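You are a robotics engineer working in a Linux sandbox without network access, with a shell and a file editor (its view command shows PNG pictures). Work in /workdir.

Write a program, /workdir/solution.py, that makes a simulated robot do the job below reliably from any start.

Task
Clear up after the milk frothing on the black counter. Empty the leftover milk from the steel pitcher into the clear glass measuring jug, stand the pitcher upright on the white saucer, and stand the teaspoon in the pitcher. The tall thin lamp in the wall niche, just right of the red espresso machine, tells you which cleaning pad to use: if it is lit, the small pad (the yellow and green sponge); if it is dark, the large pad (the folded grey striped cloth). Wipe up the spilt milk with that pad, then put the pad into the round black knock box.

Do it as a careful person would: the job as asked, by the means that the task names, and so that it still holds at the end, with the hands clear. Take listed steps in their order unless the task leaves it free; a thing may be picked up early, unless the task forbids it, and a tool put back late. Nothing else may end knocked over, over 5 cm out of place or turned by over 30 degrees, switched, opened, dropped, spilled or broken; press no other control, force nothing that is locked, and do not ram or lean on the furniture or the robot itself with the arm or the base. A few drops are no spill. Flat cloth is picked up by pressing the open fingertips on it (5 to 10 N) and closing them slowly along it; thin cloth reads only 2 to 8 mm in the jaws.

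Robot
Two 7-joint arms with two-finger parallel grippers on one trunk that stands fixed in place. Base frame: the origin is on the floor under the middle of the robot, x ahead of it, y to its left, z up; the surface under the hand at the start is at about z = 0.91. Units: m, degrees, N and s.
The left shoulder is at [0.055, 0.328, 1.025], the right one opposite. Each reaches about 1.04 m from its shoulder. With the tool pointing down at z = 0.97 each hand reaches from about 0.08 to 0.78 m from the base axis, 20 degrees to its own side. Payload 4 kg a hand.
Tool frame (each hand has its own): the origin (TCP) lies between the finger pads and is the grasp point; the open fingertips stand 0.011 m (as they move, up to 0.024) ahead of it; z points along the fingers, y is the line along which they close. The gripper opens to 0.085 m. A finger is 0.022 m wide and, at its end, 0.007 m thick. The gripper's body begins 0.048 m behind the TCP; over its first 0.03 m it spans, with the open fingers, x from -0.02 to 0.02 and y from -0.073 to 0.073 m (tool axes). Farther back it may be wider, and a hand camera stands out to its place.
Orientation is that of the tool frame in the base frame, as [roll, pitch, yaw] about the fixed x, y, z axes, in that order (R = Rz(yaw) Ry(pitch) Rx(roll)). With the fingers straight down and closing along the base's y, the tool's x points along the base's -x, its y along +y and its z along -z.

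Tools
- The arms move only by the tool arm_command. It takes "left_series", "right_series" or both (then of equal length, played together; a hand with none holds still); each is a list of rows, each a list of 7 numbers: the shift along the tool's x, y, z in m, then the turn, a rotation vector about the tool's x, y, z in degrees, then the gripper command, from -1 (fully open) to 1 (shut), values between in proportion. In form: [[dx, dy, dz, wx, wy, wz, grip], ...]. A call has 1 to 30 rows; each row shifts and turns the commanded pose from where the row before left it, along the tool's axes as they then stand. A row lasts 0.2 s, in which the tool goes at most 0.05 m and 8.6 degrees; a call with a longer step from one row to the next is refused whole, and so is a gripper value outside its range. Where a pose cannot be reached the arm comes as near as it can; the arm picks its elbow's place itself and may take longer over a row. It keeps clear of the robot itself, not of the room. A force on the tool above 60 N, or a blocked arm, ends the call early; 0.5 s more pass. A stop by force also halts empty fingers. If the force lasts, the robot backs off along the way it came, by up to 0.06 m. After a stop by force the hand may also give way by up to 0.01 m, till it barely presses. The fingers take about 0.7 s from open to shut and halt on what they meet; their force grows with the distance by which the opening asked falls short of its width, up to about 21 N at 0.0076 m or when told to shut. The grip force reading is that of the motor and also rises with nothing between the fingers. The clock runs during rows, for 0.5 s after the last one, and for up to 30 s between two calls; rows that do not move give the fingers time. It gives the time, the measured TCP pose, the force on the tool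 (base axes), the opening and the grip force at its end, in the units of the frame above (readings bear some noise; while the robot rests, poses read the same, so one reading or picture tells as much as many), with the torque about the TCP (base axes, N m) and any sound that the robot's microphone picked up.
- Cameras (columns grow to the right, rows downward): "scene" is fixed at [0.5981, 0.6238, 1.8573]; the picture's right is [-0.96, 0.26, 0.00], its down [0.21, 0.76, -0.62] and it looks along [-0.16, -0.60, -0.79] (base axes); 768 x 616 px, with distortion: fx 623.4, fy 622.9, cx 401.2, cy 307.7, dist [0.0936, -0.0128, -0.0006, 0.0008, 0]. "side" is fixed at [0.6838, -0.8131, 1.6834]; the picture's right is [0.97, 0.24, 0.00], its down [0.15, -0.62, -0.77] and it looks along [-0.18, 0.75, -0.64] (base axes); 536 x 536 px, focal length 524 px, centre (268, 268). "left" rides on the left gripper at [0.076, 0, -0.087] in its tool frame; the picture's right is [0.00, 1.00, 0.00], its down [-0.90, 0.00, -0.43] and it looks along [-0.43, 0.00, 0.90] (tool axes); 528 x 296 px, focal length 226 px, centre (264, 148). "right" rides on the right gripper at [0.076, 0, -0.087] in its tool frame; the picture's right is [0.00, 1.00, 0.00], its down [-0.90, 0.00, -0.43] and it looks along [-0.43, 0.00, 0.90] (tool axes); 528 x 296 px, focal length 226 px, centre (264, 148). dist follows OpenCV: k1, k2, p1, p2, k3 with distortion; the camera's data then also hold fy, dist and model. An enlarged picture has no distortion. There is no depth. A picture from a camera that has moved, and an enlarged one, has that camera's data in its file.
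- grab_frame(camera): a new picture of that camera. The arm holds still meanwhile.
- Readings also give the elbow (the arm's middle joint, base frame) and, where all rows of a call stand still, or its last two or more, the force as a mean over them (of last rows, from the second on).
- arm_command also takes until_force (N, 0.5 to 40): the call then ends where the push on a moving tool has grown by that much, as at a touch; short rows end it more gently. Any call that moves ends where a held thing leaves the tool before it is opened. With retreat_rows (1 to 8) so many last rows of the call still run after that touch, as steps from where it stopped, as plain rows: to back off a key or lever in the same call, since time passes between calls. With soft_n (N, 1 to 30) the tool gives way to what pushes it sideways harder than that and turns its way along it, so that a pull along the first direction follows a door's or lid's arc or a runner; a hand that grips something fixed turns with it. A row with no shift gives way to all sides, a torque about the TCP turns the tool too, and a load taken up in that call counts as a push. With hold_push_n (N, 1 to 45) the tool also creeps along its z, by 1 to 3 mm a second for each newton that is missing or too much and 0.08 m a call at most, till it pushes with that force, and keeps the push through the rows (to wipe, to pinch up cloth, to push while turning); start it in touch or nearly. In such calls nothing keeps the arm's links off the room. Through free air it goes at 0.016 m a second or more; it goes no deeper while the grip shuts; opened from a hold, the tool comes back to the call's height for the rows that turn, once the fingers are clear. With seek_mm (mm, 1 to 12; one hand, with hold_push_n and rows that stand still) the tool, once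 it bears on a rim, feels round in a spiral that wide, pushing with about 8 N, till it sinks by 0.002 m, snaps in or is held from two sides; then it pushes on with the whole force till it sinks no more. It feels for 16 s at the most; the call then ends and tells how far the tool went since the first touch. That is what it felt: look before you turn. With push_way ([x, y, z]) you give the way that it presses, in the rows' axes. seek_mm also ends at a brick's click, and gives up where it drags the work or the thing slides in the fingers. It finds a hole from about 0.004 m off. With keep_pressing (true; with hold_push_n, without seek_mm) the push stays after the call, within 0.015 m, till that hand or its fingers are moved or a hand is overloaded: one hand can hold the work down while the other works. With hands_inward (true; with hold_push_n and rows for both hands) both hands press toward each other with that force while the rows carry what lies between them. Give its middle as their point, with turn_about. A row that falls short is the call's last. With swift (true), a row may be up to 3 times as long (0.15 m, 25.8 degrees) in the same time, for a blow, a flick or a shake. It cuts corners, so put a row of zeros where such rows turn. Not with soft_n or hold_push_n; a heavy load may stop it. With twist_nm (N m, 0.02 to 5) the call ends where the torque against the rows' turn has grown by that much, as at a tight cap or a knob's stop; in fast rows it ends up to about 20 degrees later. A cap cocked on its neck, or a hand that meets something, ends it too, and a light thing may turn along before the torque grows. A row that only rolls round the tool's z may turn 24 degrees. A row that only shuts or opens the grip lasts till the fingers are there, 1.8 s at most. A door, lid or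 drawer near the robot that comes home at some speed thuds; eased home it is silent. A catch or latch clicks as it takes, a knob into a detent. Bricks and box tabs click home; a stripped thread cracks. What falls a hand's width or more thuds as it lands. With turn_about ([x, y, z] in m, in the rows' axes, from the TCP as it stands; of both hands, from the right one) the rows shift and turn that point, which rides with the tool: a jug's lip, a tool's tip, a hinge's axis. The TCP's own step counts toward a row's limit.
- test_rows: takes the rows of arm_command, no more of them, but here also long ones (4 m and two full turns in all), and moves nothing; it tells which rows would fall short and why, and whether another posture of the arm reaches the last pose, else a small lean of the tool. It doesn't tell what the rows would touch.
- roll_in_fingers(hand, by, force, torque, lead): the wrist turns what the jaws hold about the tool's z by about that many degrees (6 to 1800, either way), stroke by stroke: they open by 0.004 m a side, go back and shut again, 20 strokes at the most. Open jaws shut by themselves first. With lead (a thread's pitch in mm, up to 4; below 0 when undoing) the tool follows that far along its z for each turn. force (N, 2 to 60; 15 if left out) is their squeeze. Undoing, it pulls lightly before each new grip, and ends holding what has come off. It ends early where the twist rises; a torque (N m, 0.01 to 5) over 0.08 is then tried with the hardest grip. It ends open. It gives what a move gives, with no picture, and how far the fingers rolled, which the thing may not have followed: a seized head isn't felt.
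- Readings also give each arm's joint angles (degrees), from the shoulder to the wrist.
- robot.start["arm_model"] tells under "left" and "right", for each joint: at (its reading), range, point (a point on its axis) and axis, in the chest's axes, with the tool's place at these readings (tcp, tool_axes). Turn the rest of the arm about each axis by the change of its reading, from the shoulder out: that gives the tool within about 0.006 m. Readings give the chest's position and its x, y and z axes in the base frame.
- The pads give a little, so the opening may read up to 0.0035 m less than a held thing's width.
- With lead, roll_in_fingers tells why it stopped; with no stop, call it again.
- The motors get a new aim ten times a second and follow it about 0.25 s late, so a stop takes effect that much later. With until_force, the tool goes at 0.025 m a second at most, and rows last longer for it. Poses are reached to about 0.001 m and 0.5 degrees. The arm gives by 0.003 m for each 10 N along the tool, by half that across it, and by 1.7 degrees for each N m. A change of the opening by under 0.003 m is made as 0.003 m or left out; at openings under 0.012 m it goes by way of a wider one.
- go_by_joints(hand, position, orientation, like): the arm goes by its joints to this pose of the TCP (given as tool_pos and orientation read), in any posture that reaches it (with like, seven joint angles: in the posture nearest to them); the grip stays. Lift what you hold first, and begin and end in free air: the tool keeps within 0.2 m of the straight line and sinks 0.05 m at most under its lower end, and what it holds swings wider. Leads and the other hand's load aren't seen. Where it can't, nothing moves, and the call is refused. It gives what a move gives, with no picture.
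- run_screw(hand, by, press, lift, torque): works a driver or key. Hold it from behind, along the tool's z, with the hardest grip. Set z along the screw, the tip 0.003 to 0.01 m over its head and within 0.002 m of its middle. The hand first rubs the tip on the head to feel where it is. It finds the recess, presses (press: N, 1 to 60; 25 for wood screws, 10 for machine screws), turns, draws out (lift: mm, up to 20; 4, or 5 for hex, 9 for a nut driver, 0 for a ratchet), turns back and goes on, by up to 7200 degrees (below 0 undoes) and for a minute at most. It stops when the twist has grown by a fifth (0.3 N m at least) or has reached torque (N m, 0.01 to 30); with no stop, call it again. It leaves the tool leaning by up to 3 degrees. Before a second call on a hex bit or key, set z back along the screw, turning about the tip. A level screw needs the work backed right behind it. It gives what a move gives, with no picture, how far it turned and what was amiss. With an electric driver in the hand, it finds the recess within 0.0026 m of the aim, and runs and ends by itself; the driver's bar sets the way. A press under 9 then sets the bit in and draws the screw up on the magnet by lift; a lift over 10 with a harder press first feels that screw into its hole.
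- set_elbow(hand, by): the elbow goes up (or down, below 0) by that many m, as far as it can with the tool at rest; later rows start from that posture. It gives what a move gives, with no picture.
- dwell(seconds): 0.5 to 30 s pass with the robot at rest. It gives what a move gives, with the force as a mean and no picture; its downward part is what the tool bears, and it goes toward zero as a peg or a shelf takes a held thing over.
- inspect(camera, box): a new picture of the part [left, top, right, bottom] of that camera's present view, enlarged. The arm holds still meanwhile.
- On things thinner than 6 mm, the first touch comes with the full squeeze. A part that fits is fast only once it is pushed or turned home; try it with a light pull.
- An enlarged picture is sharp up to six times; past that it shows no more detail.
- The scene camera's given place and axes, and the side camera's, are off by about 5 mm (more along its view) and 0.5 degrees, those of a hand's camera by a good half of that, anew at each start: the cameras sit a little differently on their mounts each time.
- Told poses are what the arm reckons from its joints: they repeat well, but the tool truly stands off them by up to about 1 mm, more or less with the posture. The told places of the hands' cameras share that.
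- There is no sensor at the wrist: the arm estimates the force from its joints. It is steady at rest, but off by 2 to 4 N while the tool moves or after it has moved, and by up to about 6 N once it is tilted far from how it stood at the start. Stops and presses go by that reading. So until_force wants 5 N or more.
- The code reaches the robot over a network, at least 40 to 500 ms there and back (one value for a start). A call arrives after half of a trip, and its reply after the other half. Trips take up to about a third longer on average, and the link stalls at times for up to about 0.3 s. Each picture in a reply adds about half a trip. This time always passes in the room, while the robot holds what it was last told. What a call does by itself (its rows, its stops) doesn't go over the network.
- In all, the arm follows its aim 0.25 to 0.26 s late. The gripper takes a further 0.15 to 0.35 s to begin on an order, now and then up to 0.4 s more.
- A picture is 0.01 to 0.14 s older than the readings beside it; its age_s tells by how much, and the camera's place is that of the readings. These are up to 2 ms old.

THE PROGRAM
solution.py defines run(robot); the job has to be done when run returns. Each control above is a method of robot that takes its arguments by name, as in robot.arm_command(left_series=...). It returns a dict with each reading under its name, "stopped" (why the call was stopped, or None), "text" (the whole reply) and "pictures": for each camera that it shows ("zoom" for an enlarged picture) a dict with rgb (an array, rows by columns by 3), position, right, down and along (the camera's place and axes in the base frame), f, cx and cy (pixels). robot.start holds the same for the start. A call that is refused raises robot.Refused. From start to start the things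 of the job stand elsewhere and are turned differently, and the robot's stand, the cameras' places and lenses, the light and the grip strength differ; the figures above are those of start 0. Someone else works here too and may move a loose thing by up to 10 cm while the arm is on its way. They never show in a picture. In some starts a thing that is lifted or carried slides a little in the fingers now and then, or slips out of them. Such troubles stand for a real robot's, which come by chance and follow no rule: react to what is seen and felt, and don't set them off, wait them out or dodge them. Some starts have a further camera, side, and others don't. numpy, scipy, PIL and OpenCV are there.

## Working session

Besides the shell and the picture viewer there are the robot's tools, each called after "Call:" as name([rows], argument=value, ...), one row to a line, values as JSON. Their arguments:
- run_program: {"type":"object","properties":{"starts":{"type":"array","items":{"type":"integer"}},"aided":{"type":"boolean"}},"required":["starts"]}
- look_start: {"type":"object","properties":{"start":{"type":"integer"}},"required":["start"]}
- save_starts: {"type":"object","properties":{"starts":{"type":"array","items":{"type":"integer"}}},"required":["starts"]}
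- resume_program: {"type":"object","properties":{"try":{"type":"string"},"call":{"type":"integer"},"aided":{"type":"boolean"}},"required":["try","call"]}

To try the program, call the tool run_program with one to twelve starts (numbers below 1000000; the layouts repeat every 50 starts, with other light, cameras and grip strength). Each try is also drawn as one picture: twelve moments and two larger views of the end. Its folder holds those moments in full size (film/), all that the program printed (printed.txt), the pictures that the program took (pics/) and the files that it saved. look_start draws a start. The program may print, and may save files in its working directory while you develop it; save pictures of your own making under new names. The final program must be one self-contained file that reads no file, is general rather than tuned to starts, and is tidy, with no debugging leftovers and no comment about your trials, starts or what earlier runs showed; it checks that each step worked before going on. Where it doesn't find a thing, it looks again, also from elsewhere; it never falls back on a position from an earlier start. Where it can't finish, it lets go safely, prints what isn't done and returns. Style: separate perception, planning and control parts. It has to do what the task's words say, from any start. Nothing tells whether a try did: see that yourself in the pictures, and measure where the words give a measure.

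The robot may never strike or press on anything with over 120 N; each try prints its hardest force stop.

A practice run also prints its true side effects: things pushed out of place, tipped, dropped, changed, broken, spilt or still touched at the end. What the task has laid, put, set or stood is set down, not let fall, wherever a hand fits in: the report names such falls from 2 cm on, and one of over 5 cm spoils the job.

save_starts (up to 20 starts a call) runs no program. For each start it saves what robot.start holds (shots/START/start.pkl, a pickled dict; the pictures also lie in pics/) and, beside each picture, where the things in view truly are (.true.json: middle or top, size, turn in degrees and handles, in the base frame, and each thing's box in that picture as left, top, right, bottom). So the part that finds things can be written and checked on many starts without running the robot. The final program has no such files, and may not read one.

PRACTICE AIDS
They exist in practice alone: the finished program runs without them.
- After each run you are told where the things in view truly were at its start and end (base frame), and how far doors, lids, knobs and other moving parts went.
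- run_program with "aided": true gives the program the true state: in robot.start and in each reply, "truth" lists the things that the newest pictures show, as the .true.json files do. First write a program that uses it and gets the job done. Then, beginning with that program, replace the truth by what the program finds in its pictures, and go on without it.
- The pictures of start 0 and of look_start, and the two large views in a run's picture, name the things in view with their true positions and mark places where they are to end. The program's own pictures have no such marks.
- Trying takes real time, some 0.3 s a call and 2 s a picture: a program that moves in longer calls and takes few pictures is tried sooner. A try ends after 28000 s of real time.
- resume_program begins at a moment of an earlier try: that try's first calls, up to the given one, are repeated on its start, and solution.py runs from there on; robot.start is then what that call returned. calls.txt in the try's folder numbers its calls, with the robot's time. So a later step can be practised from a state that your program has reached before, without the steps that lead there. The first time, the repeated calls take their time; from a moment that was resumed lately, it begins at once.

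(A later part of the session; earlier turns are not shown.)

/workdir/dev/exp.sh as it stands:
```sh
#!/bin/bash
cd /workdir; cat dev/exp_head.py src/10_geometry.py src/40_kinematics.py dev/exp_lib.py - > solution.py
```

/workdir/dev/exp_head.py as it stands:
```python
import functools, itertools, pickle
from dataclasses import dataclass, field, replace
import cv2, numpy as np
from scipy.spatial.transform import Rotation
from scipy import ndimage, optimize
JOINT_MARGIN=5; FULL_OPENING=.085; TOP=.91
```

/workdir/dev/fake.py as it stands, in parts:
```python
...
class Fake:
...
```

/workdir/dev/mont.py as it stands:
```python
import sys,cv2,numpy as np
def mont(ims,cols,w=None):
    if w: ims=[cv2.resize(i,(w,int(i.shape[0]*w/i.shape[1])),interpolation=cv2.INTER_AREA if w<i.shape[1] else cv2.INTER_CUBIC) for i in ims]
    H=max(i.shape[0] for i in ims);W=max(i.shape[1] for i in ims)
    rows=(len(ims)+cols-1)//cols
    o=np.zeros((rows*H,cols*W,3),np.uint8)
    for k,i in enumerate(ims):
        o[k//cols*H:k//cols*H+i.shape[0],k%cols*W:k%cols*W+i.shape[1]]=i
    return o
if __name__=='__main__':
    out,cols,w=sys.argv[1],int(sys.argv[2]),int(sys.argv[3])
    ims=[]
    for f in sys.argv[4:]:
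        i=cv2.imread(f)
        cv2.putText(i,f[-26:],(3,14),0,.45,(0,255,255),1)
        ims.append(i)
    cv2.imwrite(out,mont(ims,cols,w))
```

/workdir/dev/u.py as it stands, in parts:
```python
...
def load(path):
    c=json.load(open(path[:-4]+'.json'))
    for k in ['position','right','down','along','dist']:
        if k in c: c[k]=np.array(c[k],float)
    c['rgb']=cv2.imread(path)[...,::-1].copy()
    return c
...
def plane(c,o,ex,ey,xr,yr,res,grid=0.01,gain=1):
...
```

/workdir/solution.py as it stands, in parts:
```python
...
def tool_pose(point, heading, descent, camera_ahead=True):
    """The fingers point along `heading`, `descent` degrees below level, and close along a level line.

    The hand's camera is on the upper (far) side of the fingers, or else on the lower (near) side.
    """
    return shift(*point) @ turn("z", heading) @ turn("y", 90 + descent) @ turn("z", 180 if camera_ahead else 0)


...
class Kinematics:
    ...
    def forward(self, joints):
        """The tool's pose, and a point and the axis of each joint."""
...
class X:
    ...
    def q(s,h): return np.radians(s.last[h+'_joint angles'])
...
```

Call:
run_program(starts=[4], aided=true)

```text
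start 4: the program ran to its end; ended at 83 s after 56 calls; force stops 0; side effects: pitcher tipped; pitcher is still touched; sponge was laid on the spill, not wiped over it; pressed on back worktop with the arm or base; picture: runs/011_start4/film.png
truly, at the start (base frame, m): milk pitcher middle [0.61, -0.021, 0.958], turned -82.0 degrees; measuring jug middle [0.796, -0.004, 0.966], turned 7.0 degrees; saucer middle [0.79, -0.36, 0.919], turned 102.0 degrees; teaspoon middle [0.399, -0.235, 0.917], turned -177.0 degrees; sponge middle [0.59, 0.218, 0.926]; knock box middle [0.757, 0.281, 0.97], turned -77.0 degrees
truly, at the end (base frame, m): milk pitcher middle [0.711, -0.001, 1.197], turned 16.0 degrees; measuring jug middle [0.796, -0.004, 0.966], turned 7.0 degrees; saucer middle [0.79, -0.36, 0.919], turned 102.0 degrees; teaspoon middle [0.399, -0.235, 0.917], turned -177.0 degrees; sponge middle [0.59, 0.218, 0.926]; knock box middle [0.757, 0.281, 0.97], turned -77.0 degrees; tamper middle [0.922, -0.015, 0.956], turned -90.0 degrees; bar cloth middle [0.479, 0.431, 0.913], its own corners [[0.427, 0.475, 0.911], [0.425, 0.469, 0.913], [0.426, 0.468, 0.914], [0.429, 0.472, 0.917]], 28% lying open; tasting glass middle [0.936, -0.116, 0.94], turned -90.0 degrees; tamper middle [0.915, -0.229, 0.958], turned -90.0 degrees; tasting glass middle [0.958, 0.178, 0.94], turned -90.0 degrees; right steam knob middle [0.711, 0.638, 1.346], turned to -0.0 degrees (shut 0.0, open 120.0); right steam arm middle [0.764, 0.583, 1.205], turned to 0.0 degrees (shut 0.0, open 100.0)
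truly, parts that move: right steam arm turns from 0 (shut) to 100 (open) degrees: 0 at the start, 0 to 0 on the way, 0 at the end; right steam knob turns from 0 (shut) to 120 (open) degrees: -0 at the start, -0 to -0 on the way, -0 at the end
.9, 6.2, -8.7] M [0.92, 0.18, -0.28] open 0.0781 25.9 stopped (right hand): the arm was blocked (upper arm on something outside); the commanded pose is now the measured one 
 err 0.4256 90.5 t 76.3 right [0.7892, 0.0014, 1.2244] F [-2.2, 5.2, -6.3] M [0.89, 0.22, -0.09] open 0.0781 25.6 stopped in row 1 (right hand): the arm was blocked (upper arm on something outside); the commanded pose is now the measured one 
 err 0.4432 87.0 t 77.9 right [0.7871, 0.0066, 1.2187] F [-2.1, 4.7, -9.4] M [1.04, -0.11, -0.09] open 0.0781 26.0 stopped in row 1 (right hand): the arm was blocked (upper arm on something outside); the commanded pose is now the measured one 
time: 77.9
left_tool_pos: [0.3618, 0.4207, 1.2175]
left_orientation: [-179.7, -24.9, 14.9]
left_force: [0.9, -1.6, 0.3]
left_wrist_torque: [0.23, 0.13, -0.05]
left_opening: 0.0851
left_grasp_force: 0.0
left_joint angles: [-16.1, -16.9, 1.1, 93.8, -0.4, 78.1, 2.3]
left_elbow: [-0.059, 0.3011, 1.4269]
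right_tool_pos: [0.7871, 0.0066, 1.2187]
right_orientation: [-58.4, -29.8, -60.7]
right_force: [-2.1, 4.7, -9.4]
right_wrist_torque: [1.04, -0.11, -0.09]
right_opening: 0.0781
right_grasp_force: 26.0
right_joint angles: [-15.9, 97.0, -108.6, 81.3, 46.4, -18.2, 4.0]
right_elbow: [0.4592, -0.4579, 0.9789]
right joints allow a turn about the tool's z of: [320.0, -360.0]
the right upper arm leant on something, up to 137 N
chest position: [0.0005, 0.0002, 1.0248]
chest axes: [[1.0, 0.0001, -0.0006], [-0.0001, 1.0, -0.0002], [0.0006, 0.0002, 1.0]]
hardest press of base, trunk or arm so far: 159 N
stops so far: 6
stopped in row 1 (right hand): the arm was blocked (upper arm on something outside); the commanded pose is now the measured one
dwell t 79.7 right [0.7846, 0.0095, 1.2183] F [-2.9, 3.3, -2.8] M [0.53, 0.36, 0.12] open 0.0781 25.7 stopped (right hand): the arm was blocked; the commanded pose is now the measured one 
grip t 81.6 right [0.7789, 0.0073, 1.2257] F [-5.3, -0.3, 3.6] M [0.02, 0.76, 0.0] open 0.0851 0.2 stopped in row 1 (right hand): the arm was blocked (hand on something outside); the commanded pose is now the measured one 
 err 0.0570 1.2 t 82.9 right [0.7637, -0.0106, 1.2205] F [-5.2, 0.2, 1.5] M [0.31, 0.74, -0.14] open 0.0851 0.0 stopped in row 4 (right hand): the arm was blocked (upper arm on something outside); the commanded pose is now the measured one 
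{'name': 'milk pitcher', 'centre': [0.71, 0.004, 1.189], 'size': [0.118, 0.083, 0.097], 'yaw': 16.0, 'tilt': 64, 'foot_top_z': [1.106, 1.272]}
```

```bash
cd /workdir; cut -c1-230 runs/011_start4/printed.txt | head -48; python3 dev/mont.py dev/m.png 4 450 $(ls runs/011_start4/pics/*zoom.png | head -8) $(ls runs/011_start4/pics/*right.png | sed -n '3,4p;7,8p')
```

```text
park [-18. -17.   0.  94.  -1.  79.   3.] [-16.2, -17.0, 1.0, 93.5, -0.4, 78.6, 2.3] 7.9
park [-18. -17.   0.  94.  -1.  79.   3.] [-18.3, -17.0, 0.3, 93.5, -1.7, 78.7, 3.7] 15.9
posture (np.float64(7.225629243160998), array([ 0.3577,  0.1945, -0.6109,  2.0644, -1.3254, -0.8375,  1.0031]))
joints [-4. -0. -3. -0. -3.  0.  3.] 19.9
joints [-1.  0. -2. -0. -0. -1.  0.] 23.9
 err 0.0002 0.3 t 25.6 right [0.5437, -0.0479, 0.9932] F [-1.4, 1.4, 4.4] M [0.12, 0.7, 0.0] open 0.0851 0.1  
 err 0.0003 0.5 t 27.4 right [0.6086, -0.0389, 0.9691] F [-2.1, -0.1, 4.1] M [0.22, 0.56, 0.09] open 0.0851 0.0  
dwell t 29.1 right [0.6086, -0.0392, 0.9693] F [-2.0, -0.3, 4.3] M [0.22, 0.6, 0.14] open 0.0851 0.0  
grip t 30.6 right [0.6085, -0.0391, 0.9694] F [-2.0, -0.1, 4.7] M [0.23, 0.63, 0.07] open 0.0781 26.4  
 err 0.0012 0.6 t 33.2 right [0.6094, -0.0397, 1.1198] F [-2.2, 1.8, 2.2] M [-0.03, 0.55, -0.37] open 0.0781 26.4  
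dwell t 34.7 right [0.6094, -0.0396, 1.1188] F [-2.3, 1.7, 2.1] M [-0.03, 0.54, -0.37] open 0.0781 26.4  
{'name': 'milk pitcher', 'centre': [0.61, -0.022, 1.108], 'size': [0.118, 0.083, 0.097], 'yaw': -81.0, 'tilt': 1, 'foot_top_z': [1.059, 1.157]} [[ 0.1467  0.9892  0.0043  0.6105]
 [-0.9892  0.1468 -0.0055 -0.0217]
 [-0.006  -0.0034  1.      1.108 ]
 [ 0.      0.      0.      1.    ]]
 err 0.0008 0.4 t 38.0 right [0.7943, 0.0432, 1.1021] F [-3.3, -0.3, 1.4] M [-0.03, 0.39, -0.16] open 0.0781 26.6  
dwell t 39.5 right [0.794, 0.0432, 1.1021] F [-3.2, -0.6, 1.6] M [0.01, 0.39, -0.15] open 0.0781 26.5  
 err 0.0012 0.3 t 43.3 right [0.7888, 0.0554, 1.102] F [-4.2, -1.1, 0.1] M [0.07, 0.15, -0.24] open 0.0781 26.8  
40 {'name': 'milk pitcher', 'centre': [0.784, 0.076, 1.104], 'size': [0.118, 0.083, 0.097], 'yaw': -66.0, 'tilt': 40, 'foot_top_z': [1.029, 1.179]}
dwell t 45.0 right [0.7889, 0.0554, 1.1025] F [-4.1, -1.2, 0.1] M [0.07, 0.16, -0.23] open 0.0781 26.3  
 err 0.0006 0.1 t 47.4 right [0.7892, 0.0533, 1.1088] F [-4.2, 0.6, 0.4] M [-0.04, 0.25, -0.3] open 0.0781 26.7  
60 {'name': 'milk pitcher', 'centre': [0.785, 0.073, 1.118], 'size': [0.118, 0.083, 0.097], 'yaw': -66.0, 'tilt': 60, 'foot_top_z': [1.042, 1.193]}
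dwell t 49.1 right [0.7892, 0.0535, 1.1088] F [-4.0, 0.5, 0.5] M [-0.04, 0.26, -0.28] open 0.0781 25.9  
 err 0.0002 0.2 t 50.9 right [0.7908, 0.0508, 1.1116] F [-4.4, 0.1, 2.5] M [-0.18, 0.55, -0.36] open 0.0781 26.4  
70 {'name': 'milk pitcher', 'centre': [0.787, 0.069, 1.124], 'size': [0.118, 0.083, 0.097], 'yaw': -66.0, 'tilt': 70, 'foot_top_z': [1.052, 1.196]}
dwell t 52.6 right [0.7907, 0.0512, 1.1116] F [-4.4, 0.1, 2.5] M [-0.19, 0.55, -0.35] open 0.0781 26.7  
 err 0.0003 0.5 t 54.4 right [0.7928, 0.0463, 1.1136] F [-4.7, 2.0, 1.4] M [-0.1, 0.38, -0.5] open 0.0781 26.6  
80 {'name': 'milk pitcher', 'centre': [0.79, 0.062, 1.129], 'size': [0.118, 0.083, 0.097], 'yaw': -65.0, 'tilt': 80, 'foot_top_z': [1.062, 1.195]}
dwell t 56.1 right [0.7928, 0.0464, 1.1136] F [-4.7, 1.9, 1.6] M [-0.1, 0.38, -0.49] open 0.0781 26.9  
 err 0.0004 0.4 t 57.9 right [0.7946, 0.041, 1.1148] F [-4.8, -0.4, 1.9] M [0.05, 0.7, -0.35] open 0.0781 26.3  
90 {'name': 'milk pitcher', 'centre': [0.793, 0.054, 1.132], 'size': [0.118, 0.083, 0.097], 'yaw': 31.0, 'tilt': 90, 'foot_top_z': [1.073, 1.191]}
dwell t 59.6 right [0.7946, 0.0409, 1.1152] F [-4.9, -0.3, 2.1] M [0.05, 0.71, -0.36] open 0.0781 26.2  
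 err 0.0005 0.6 t 61.4 right [0.7974, 0.0341, 1.119] F [-4.9, 0.6, 2.3] M [-0.07, 0.57, -0.34] open 0.0781 25.3  
100 {'name': 'milk pitcher', 'centre': [0.797, 0.044, 1.138], 'size': [0.118, 0.083, 0.097], 'yaw': 114.0, 'tilt': 101, 'foot_top_z': [1.071, 1.205]}
dwell t 63.1 right [0.7976, 0.0339, 1.1192] F [-4.9, 0.6, 2.3] M [-0.07, 0.57, -0.34] open 0.0781 26.3  
 err 0.0003 0.3 t 64.9 right [0.8011, 0.0272, 1.1222] F [-5.3, -0.3, 1.5] M [0.06, 0.73, -0.39] open 0.0781 26.0  
110 {'name': 'milk pitcher', 'centre': [0.802, 0.035, 1.143], 'size': [0.118, 0.083, 0.097], 'yaw': 113.0, 'tilt': 110, 'foot_top_z': [1.07, 1.215]}
dwell t 66.6 right [0.8011, 0.0271, 1.1223] F [-5.3, -0.3, 1.5] M [0.07, 0.73, -0.4] open 0.0781 26.1  
 err 0.0077 11.2 t 68.5 right [0.8013, 0.0245, 1.1279] F [-3.0, 9.8, -10.7] M [1.16, -0.34, -0.83] open 0.0781 26.4 stopped in row 4 (right hand): the arm was blocked (upper arm on something outside); the commanded pose is now the
120 {'name': 'milk pitcher', 'centre': [0.789, -0.003, 1.243], 'size': [0.118, 0.083, 0.097], 'yaw': 44.0, 'tilt': 99, 'foot_top_z': [1.166, 1.319]}
dwell t 72.0 right [0.795, -0.0026, 1.2121] F [-7.4, -12.6, 28.1] M [-1.54, 2.62, 0.45] open 0.0781 25.9 stopped (right hand): the arm was blocked (upper arm on something outside); the commanded pose is now the measured one 
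 err 0.1295 91.1 t 73.5 right [0.792, -0.003, 1.2224] F [-6.2, -12.3, 28.6] M [-1.59, 2.43, 0.41] open 0.0781 25.8 stopped in row 1 (right hand): the arm was blocked (upper arm on something outside); the commanded pose is now the 
dwell t 74.2 right [0.7951, 0.0106, 1.1944] F [-3.9, 6.2, -8.7] M [0.92, 0.18, -0.28] open 0.0781 25.9 stopped (right hand): the arm was blocked (upper arm on something outside); the commanded pose is now the measured one 
 err 0.4256 90.5 t 76.3 right [0.7892, 0.0014, 1.2244] F [-2.2, 5.2, -6.3] M [0.89, 0.22, -0.09] open 0.0781 25.6 stopped in row 1 (right hand): the arm was blocked (upper arm on something outside); the commanded pose is now the m
 err 0.4432 87.0 t 77.9 right [0.7871, 0.0066, 1.2187] F [-2.1, 4.7, -9.4] M [1.04, -0.11, -0.09] open 0.0781 26.0 stopped in row 1 (right hand): the arm was blocked (upper arm on something outside); the commanded pose is now the 
time: 77.9
left_tool_pos: [0.3618, 0.4207, 1.2175]
left_orientation: [-179.7, -24.9, 14.9]
```

View /workdir/dev/m.png

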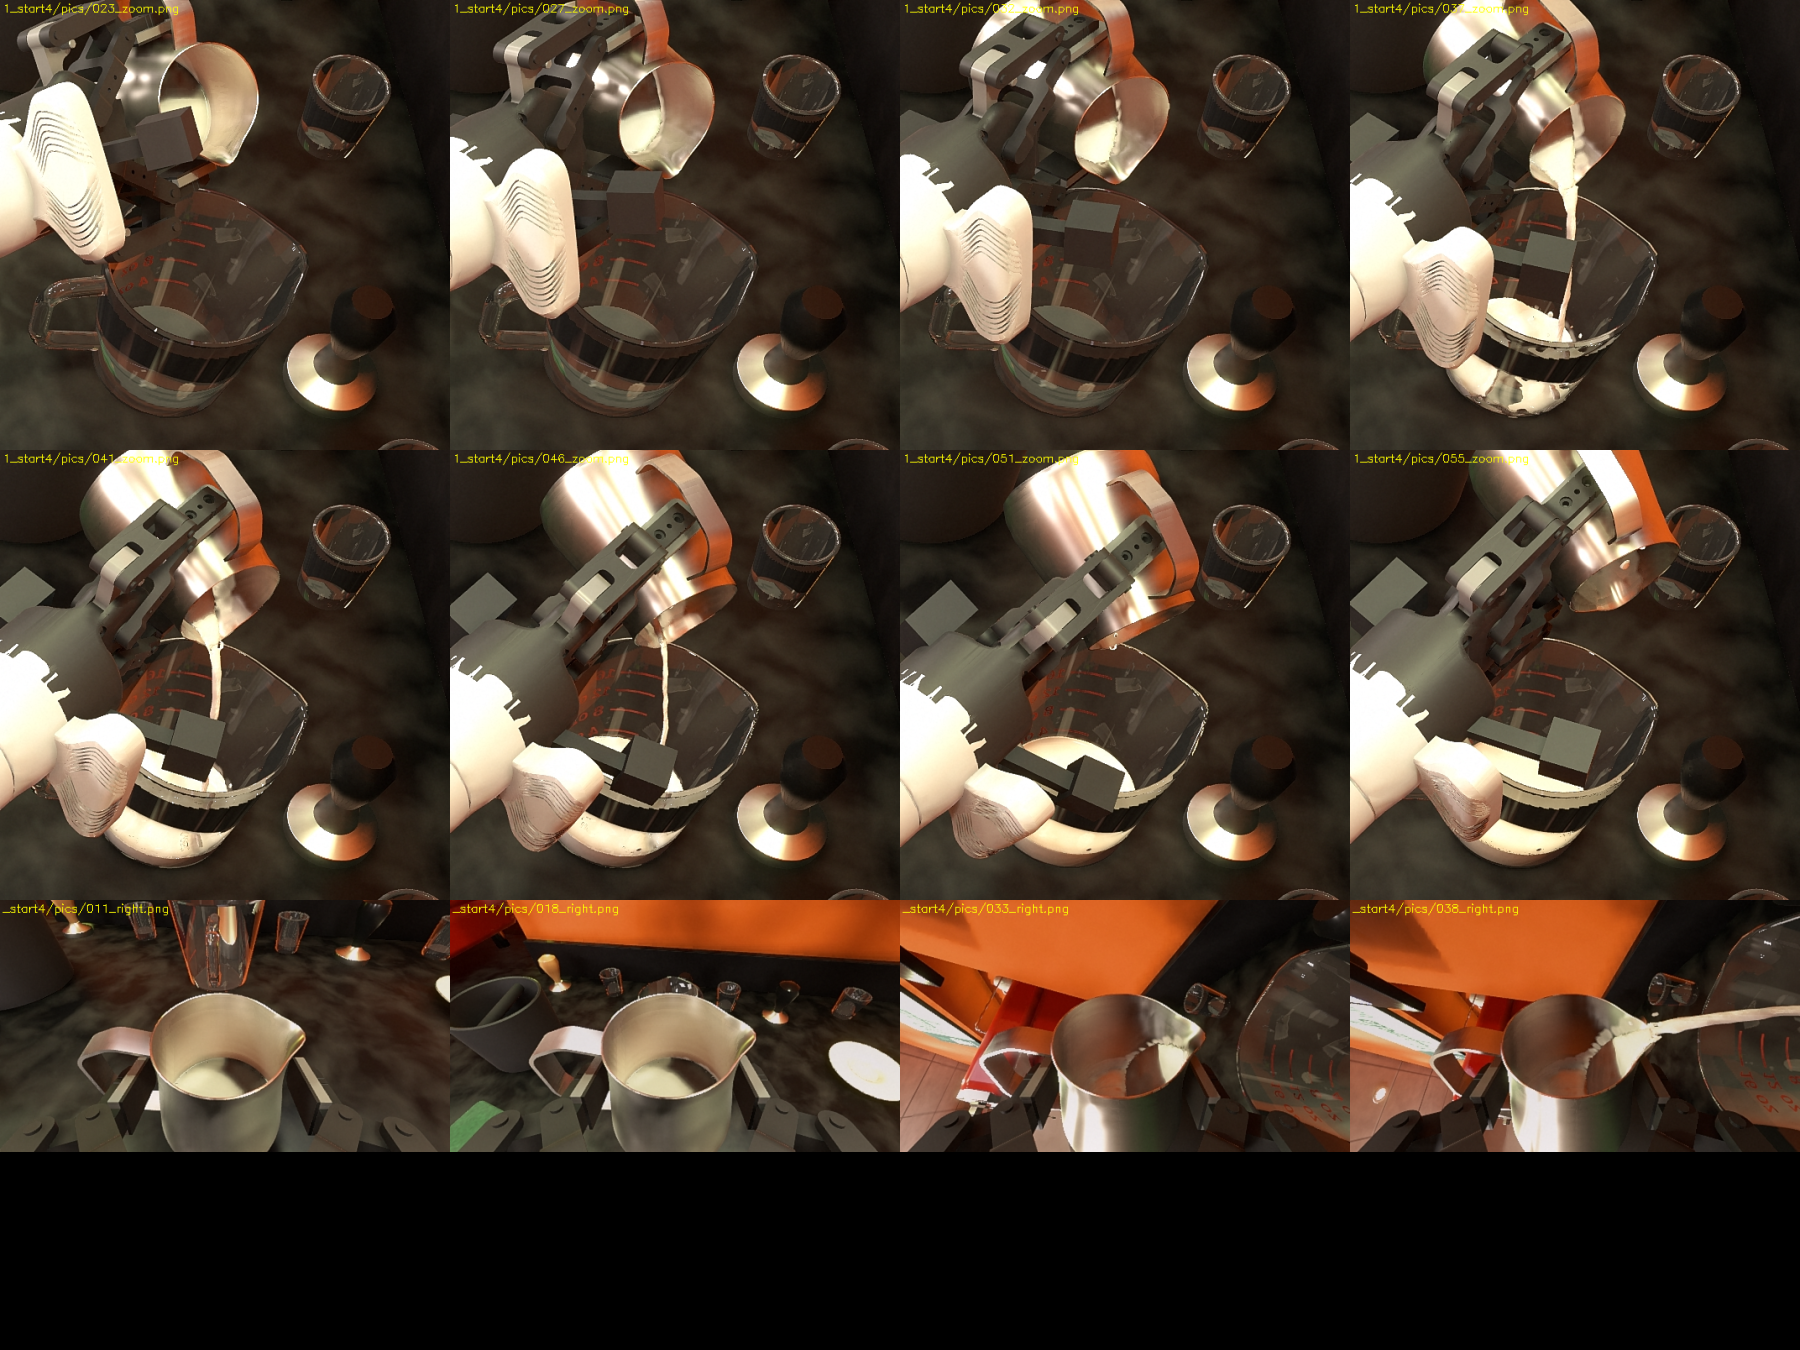

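```bash
cd /workdir
cat > /tmp/t.py <<'E'
import sys; sys.path.insert(0,'dev')
from fake import *
from u import *
M=runpy.run_path('solution.py'); f=Fake(4,M)
import io,contextlib
o=f.arm_command; log=[]
def ac(**kw):
    r=o(**kw); log.append((r['right_joint angles'],f.k['right'].forward(f.q['right'])[1][3].round(3))); return r
f.arm_command=ac
with contextlib.redirect_stdout(io.StringIO()): M['run'](f)
for l in log[3:13]: print(l)
ims=[]
for s,cam in [(8,'scene'),(30,'side'),(30,'scene'),(31,'scene')]:
    c=load(f'shots/{s}/pics/000_{cam}.png'); print(s,cam,c['position'])
c=load('shots/8/pics/000_scene.png')
ims.append(plane(c,[0,0,.91],[1,0,0],[0,1,0],(-.2,1.1),(-.7,.9),.002,grid=.1,gain=1.8))
ims.append(plane(c,[0,.53,0],[1,0,0],[0,0,1],(.3,1.1),(.85,1.6),.001,grid=.05,gain=1.4))
c=load('runs/003_start0/pics/002_left.png')
ims.append(plane(c,[0,.63,0],[1,0,0],[0,0,1],(.4,1.2),(.85,1.6),.001,grid=.05,gain=1.4))
cv2.imwrite('dev/m.png',mont(ims,3))
E
python3 /tmp/t.py
```

```text
([19.5, 19.8, -31.0, 112.6, -67.4, -46.2, 54.6], array([ 0.193, -0.289,  1.422]))
([13.8, 40.7, -26.5, 80.3, -55.3, -19.3, 66.4], array([ 0.326, -0.271,  1.346]))
([-6.9, 53.7, -60.1, 81.9, -37.0, -20.5, 36.5], array([ 0.392, -0.379,  1.278]))
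([-13.3, 64.9, -75.7, 83.0, -29.3, -22.8, 26.7], array([ 0.426, -0.427,  1.209]))
([-15.2, 71.1, -82.8, 83.5, -25.7, -23.9, 22.5], array([ 0.439, -0.444,  1.167]))
([-16.4, 77.6, -89.5, 84.1, -22.1, -24.9, 18.5], array([ 0.449, -0.456,  1.122]))
([-16.8, 84.2, -95.9, 84.7, -18.6, -25.8, 14.7], array([ 0.456, -0.462,  1.074]))
([-16.5, 90.3, -102.1, 85.1, -15.5, -26.4, 11.0], array([ 0.46 , -0.462,  1.029]))
([-15.5, 96.3, -108.3, 85.5, -12.5, -27.0, 7.2], array([ 0.46 , -0.455,  0.984]))
([-13.9, 102.2, -114.6, 85.9, -9.3, -27.6, 3.3], array([ 0.457, -0.443,  0.941]))
8 scene [ 0.551  -0.9509  1.6805]
30 side [0.4847 0.7897 1.9   ]
30 scene [ 0.3225 -0.9385  1.7162]
31 scene [ 0.4876 -0.7112  2.0074]
```

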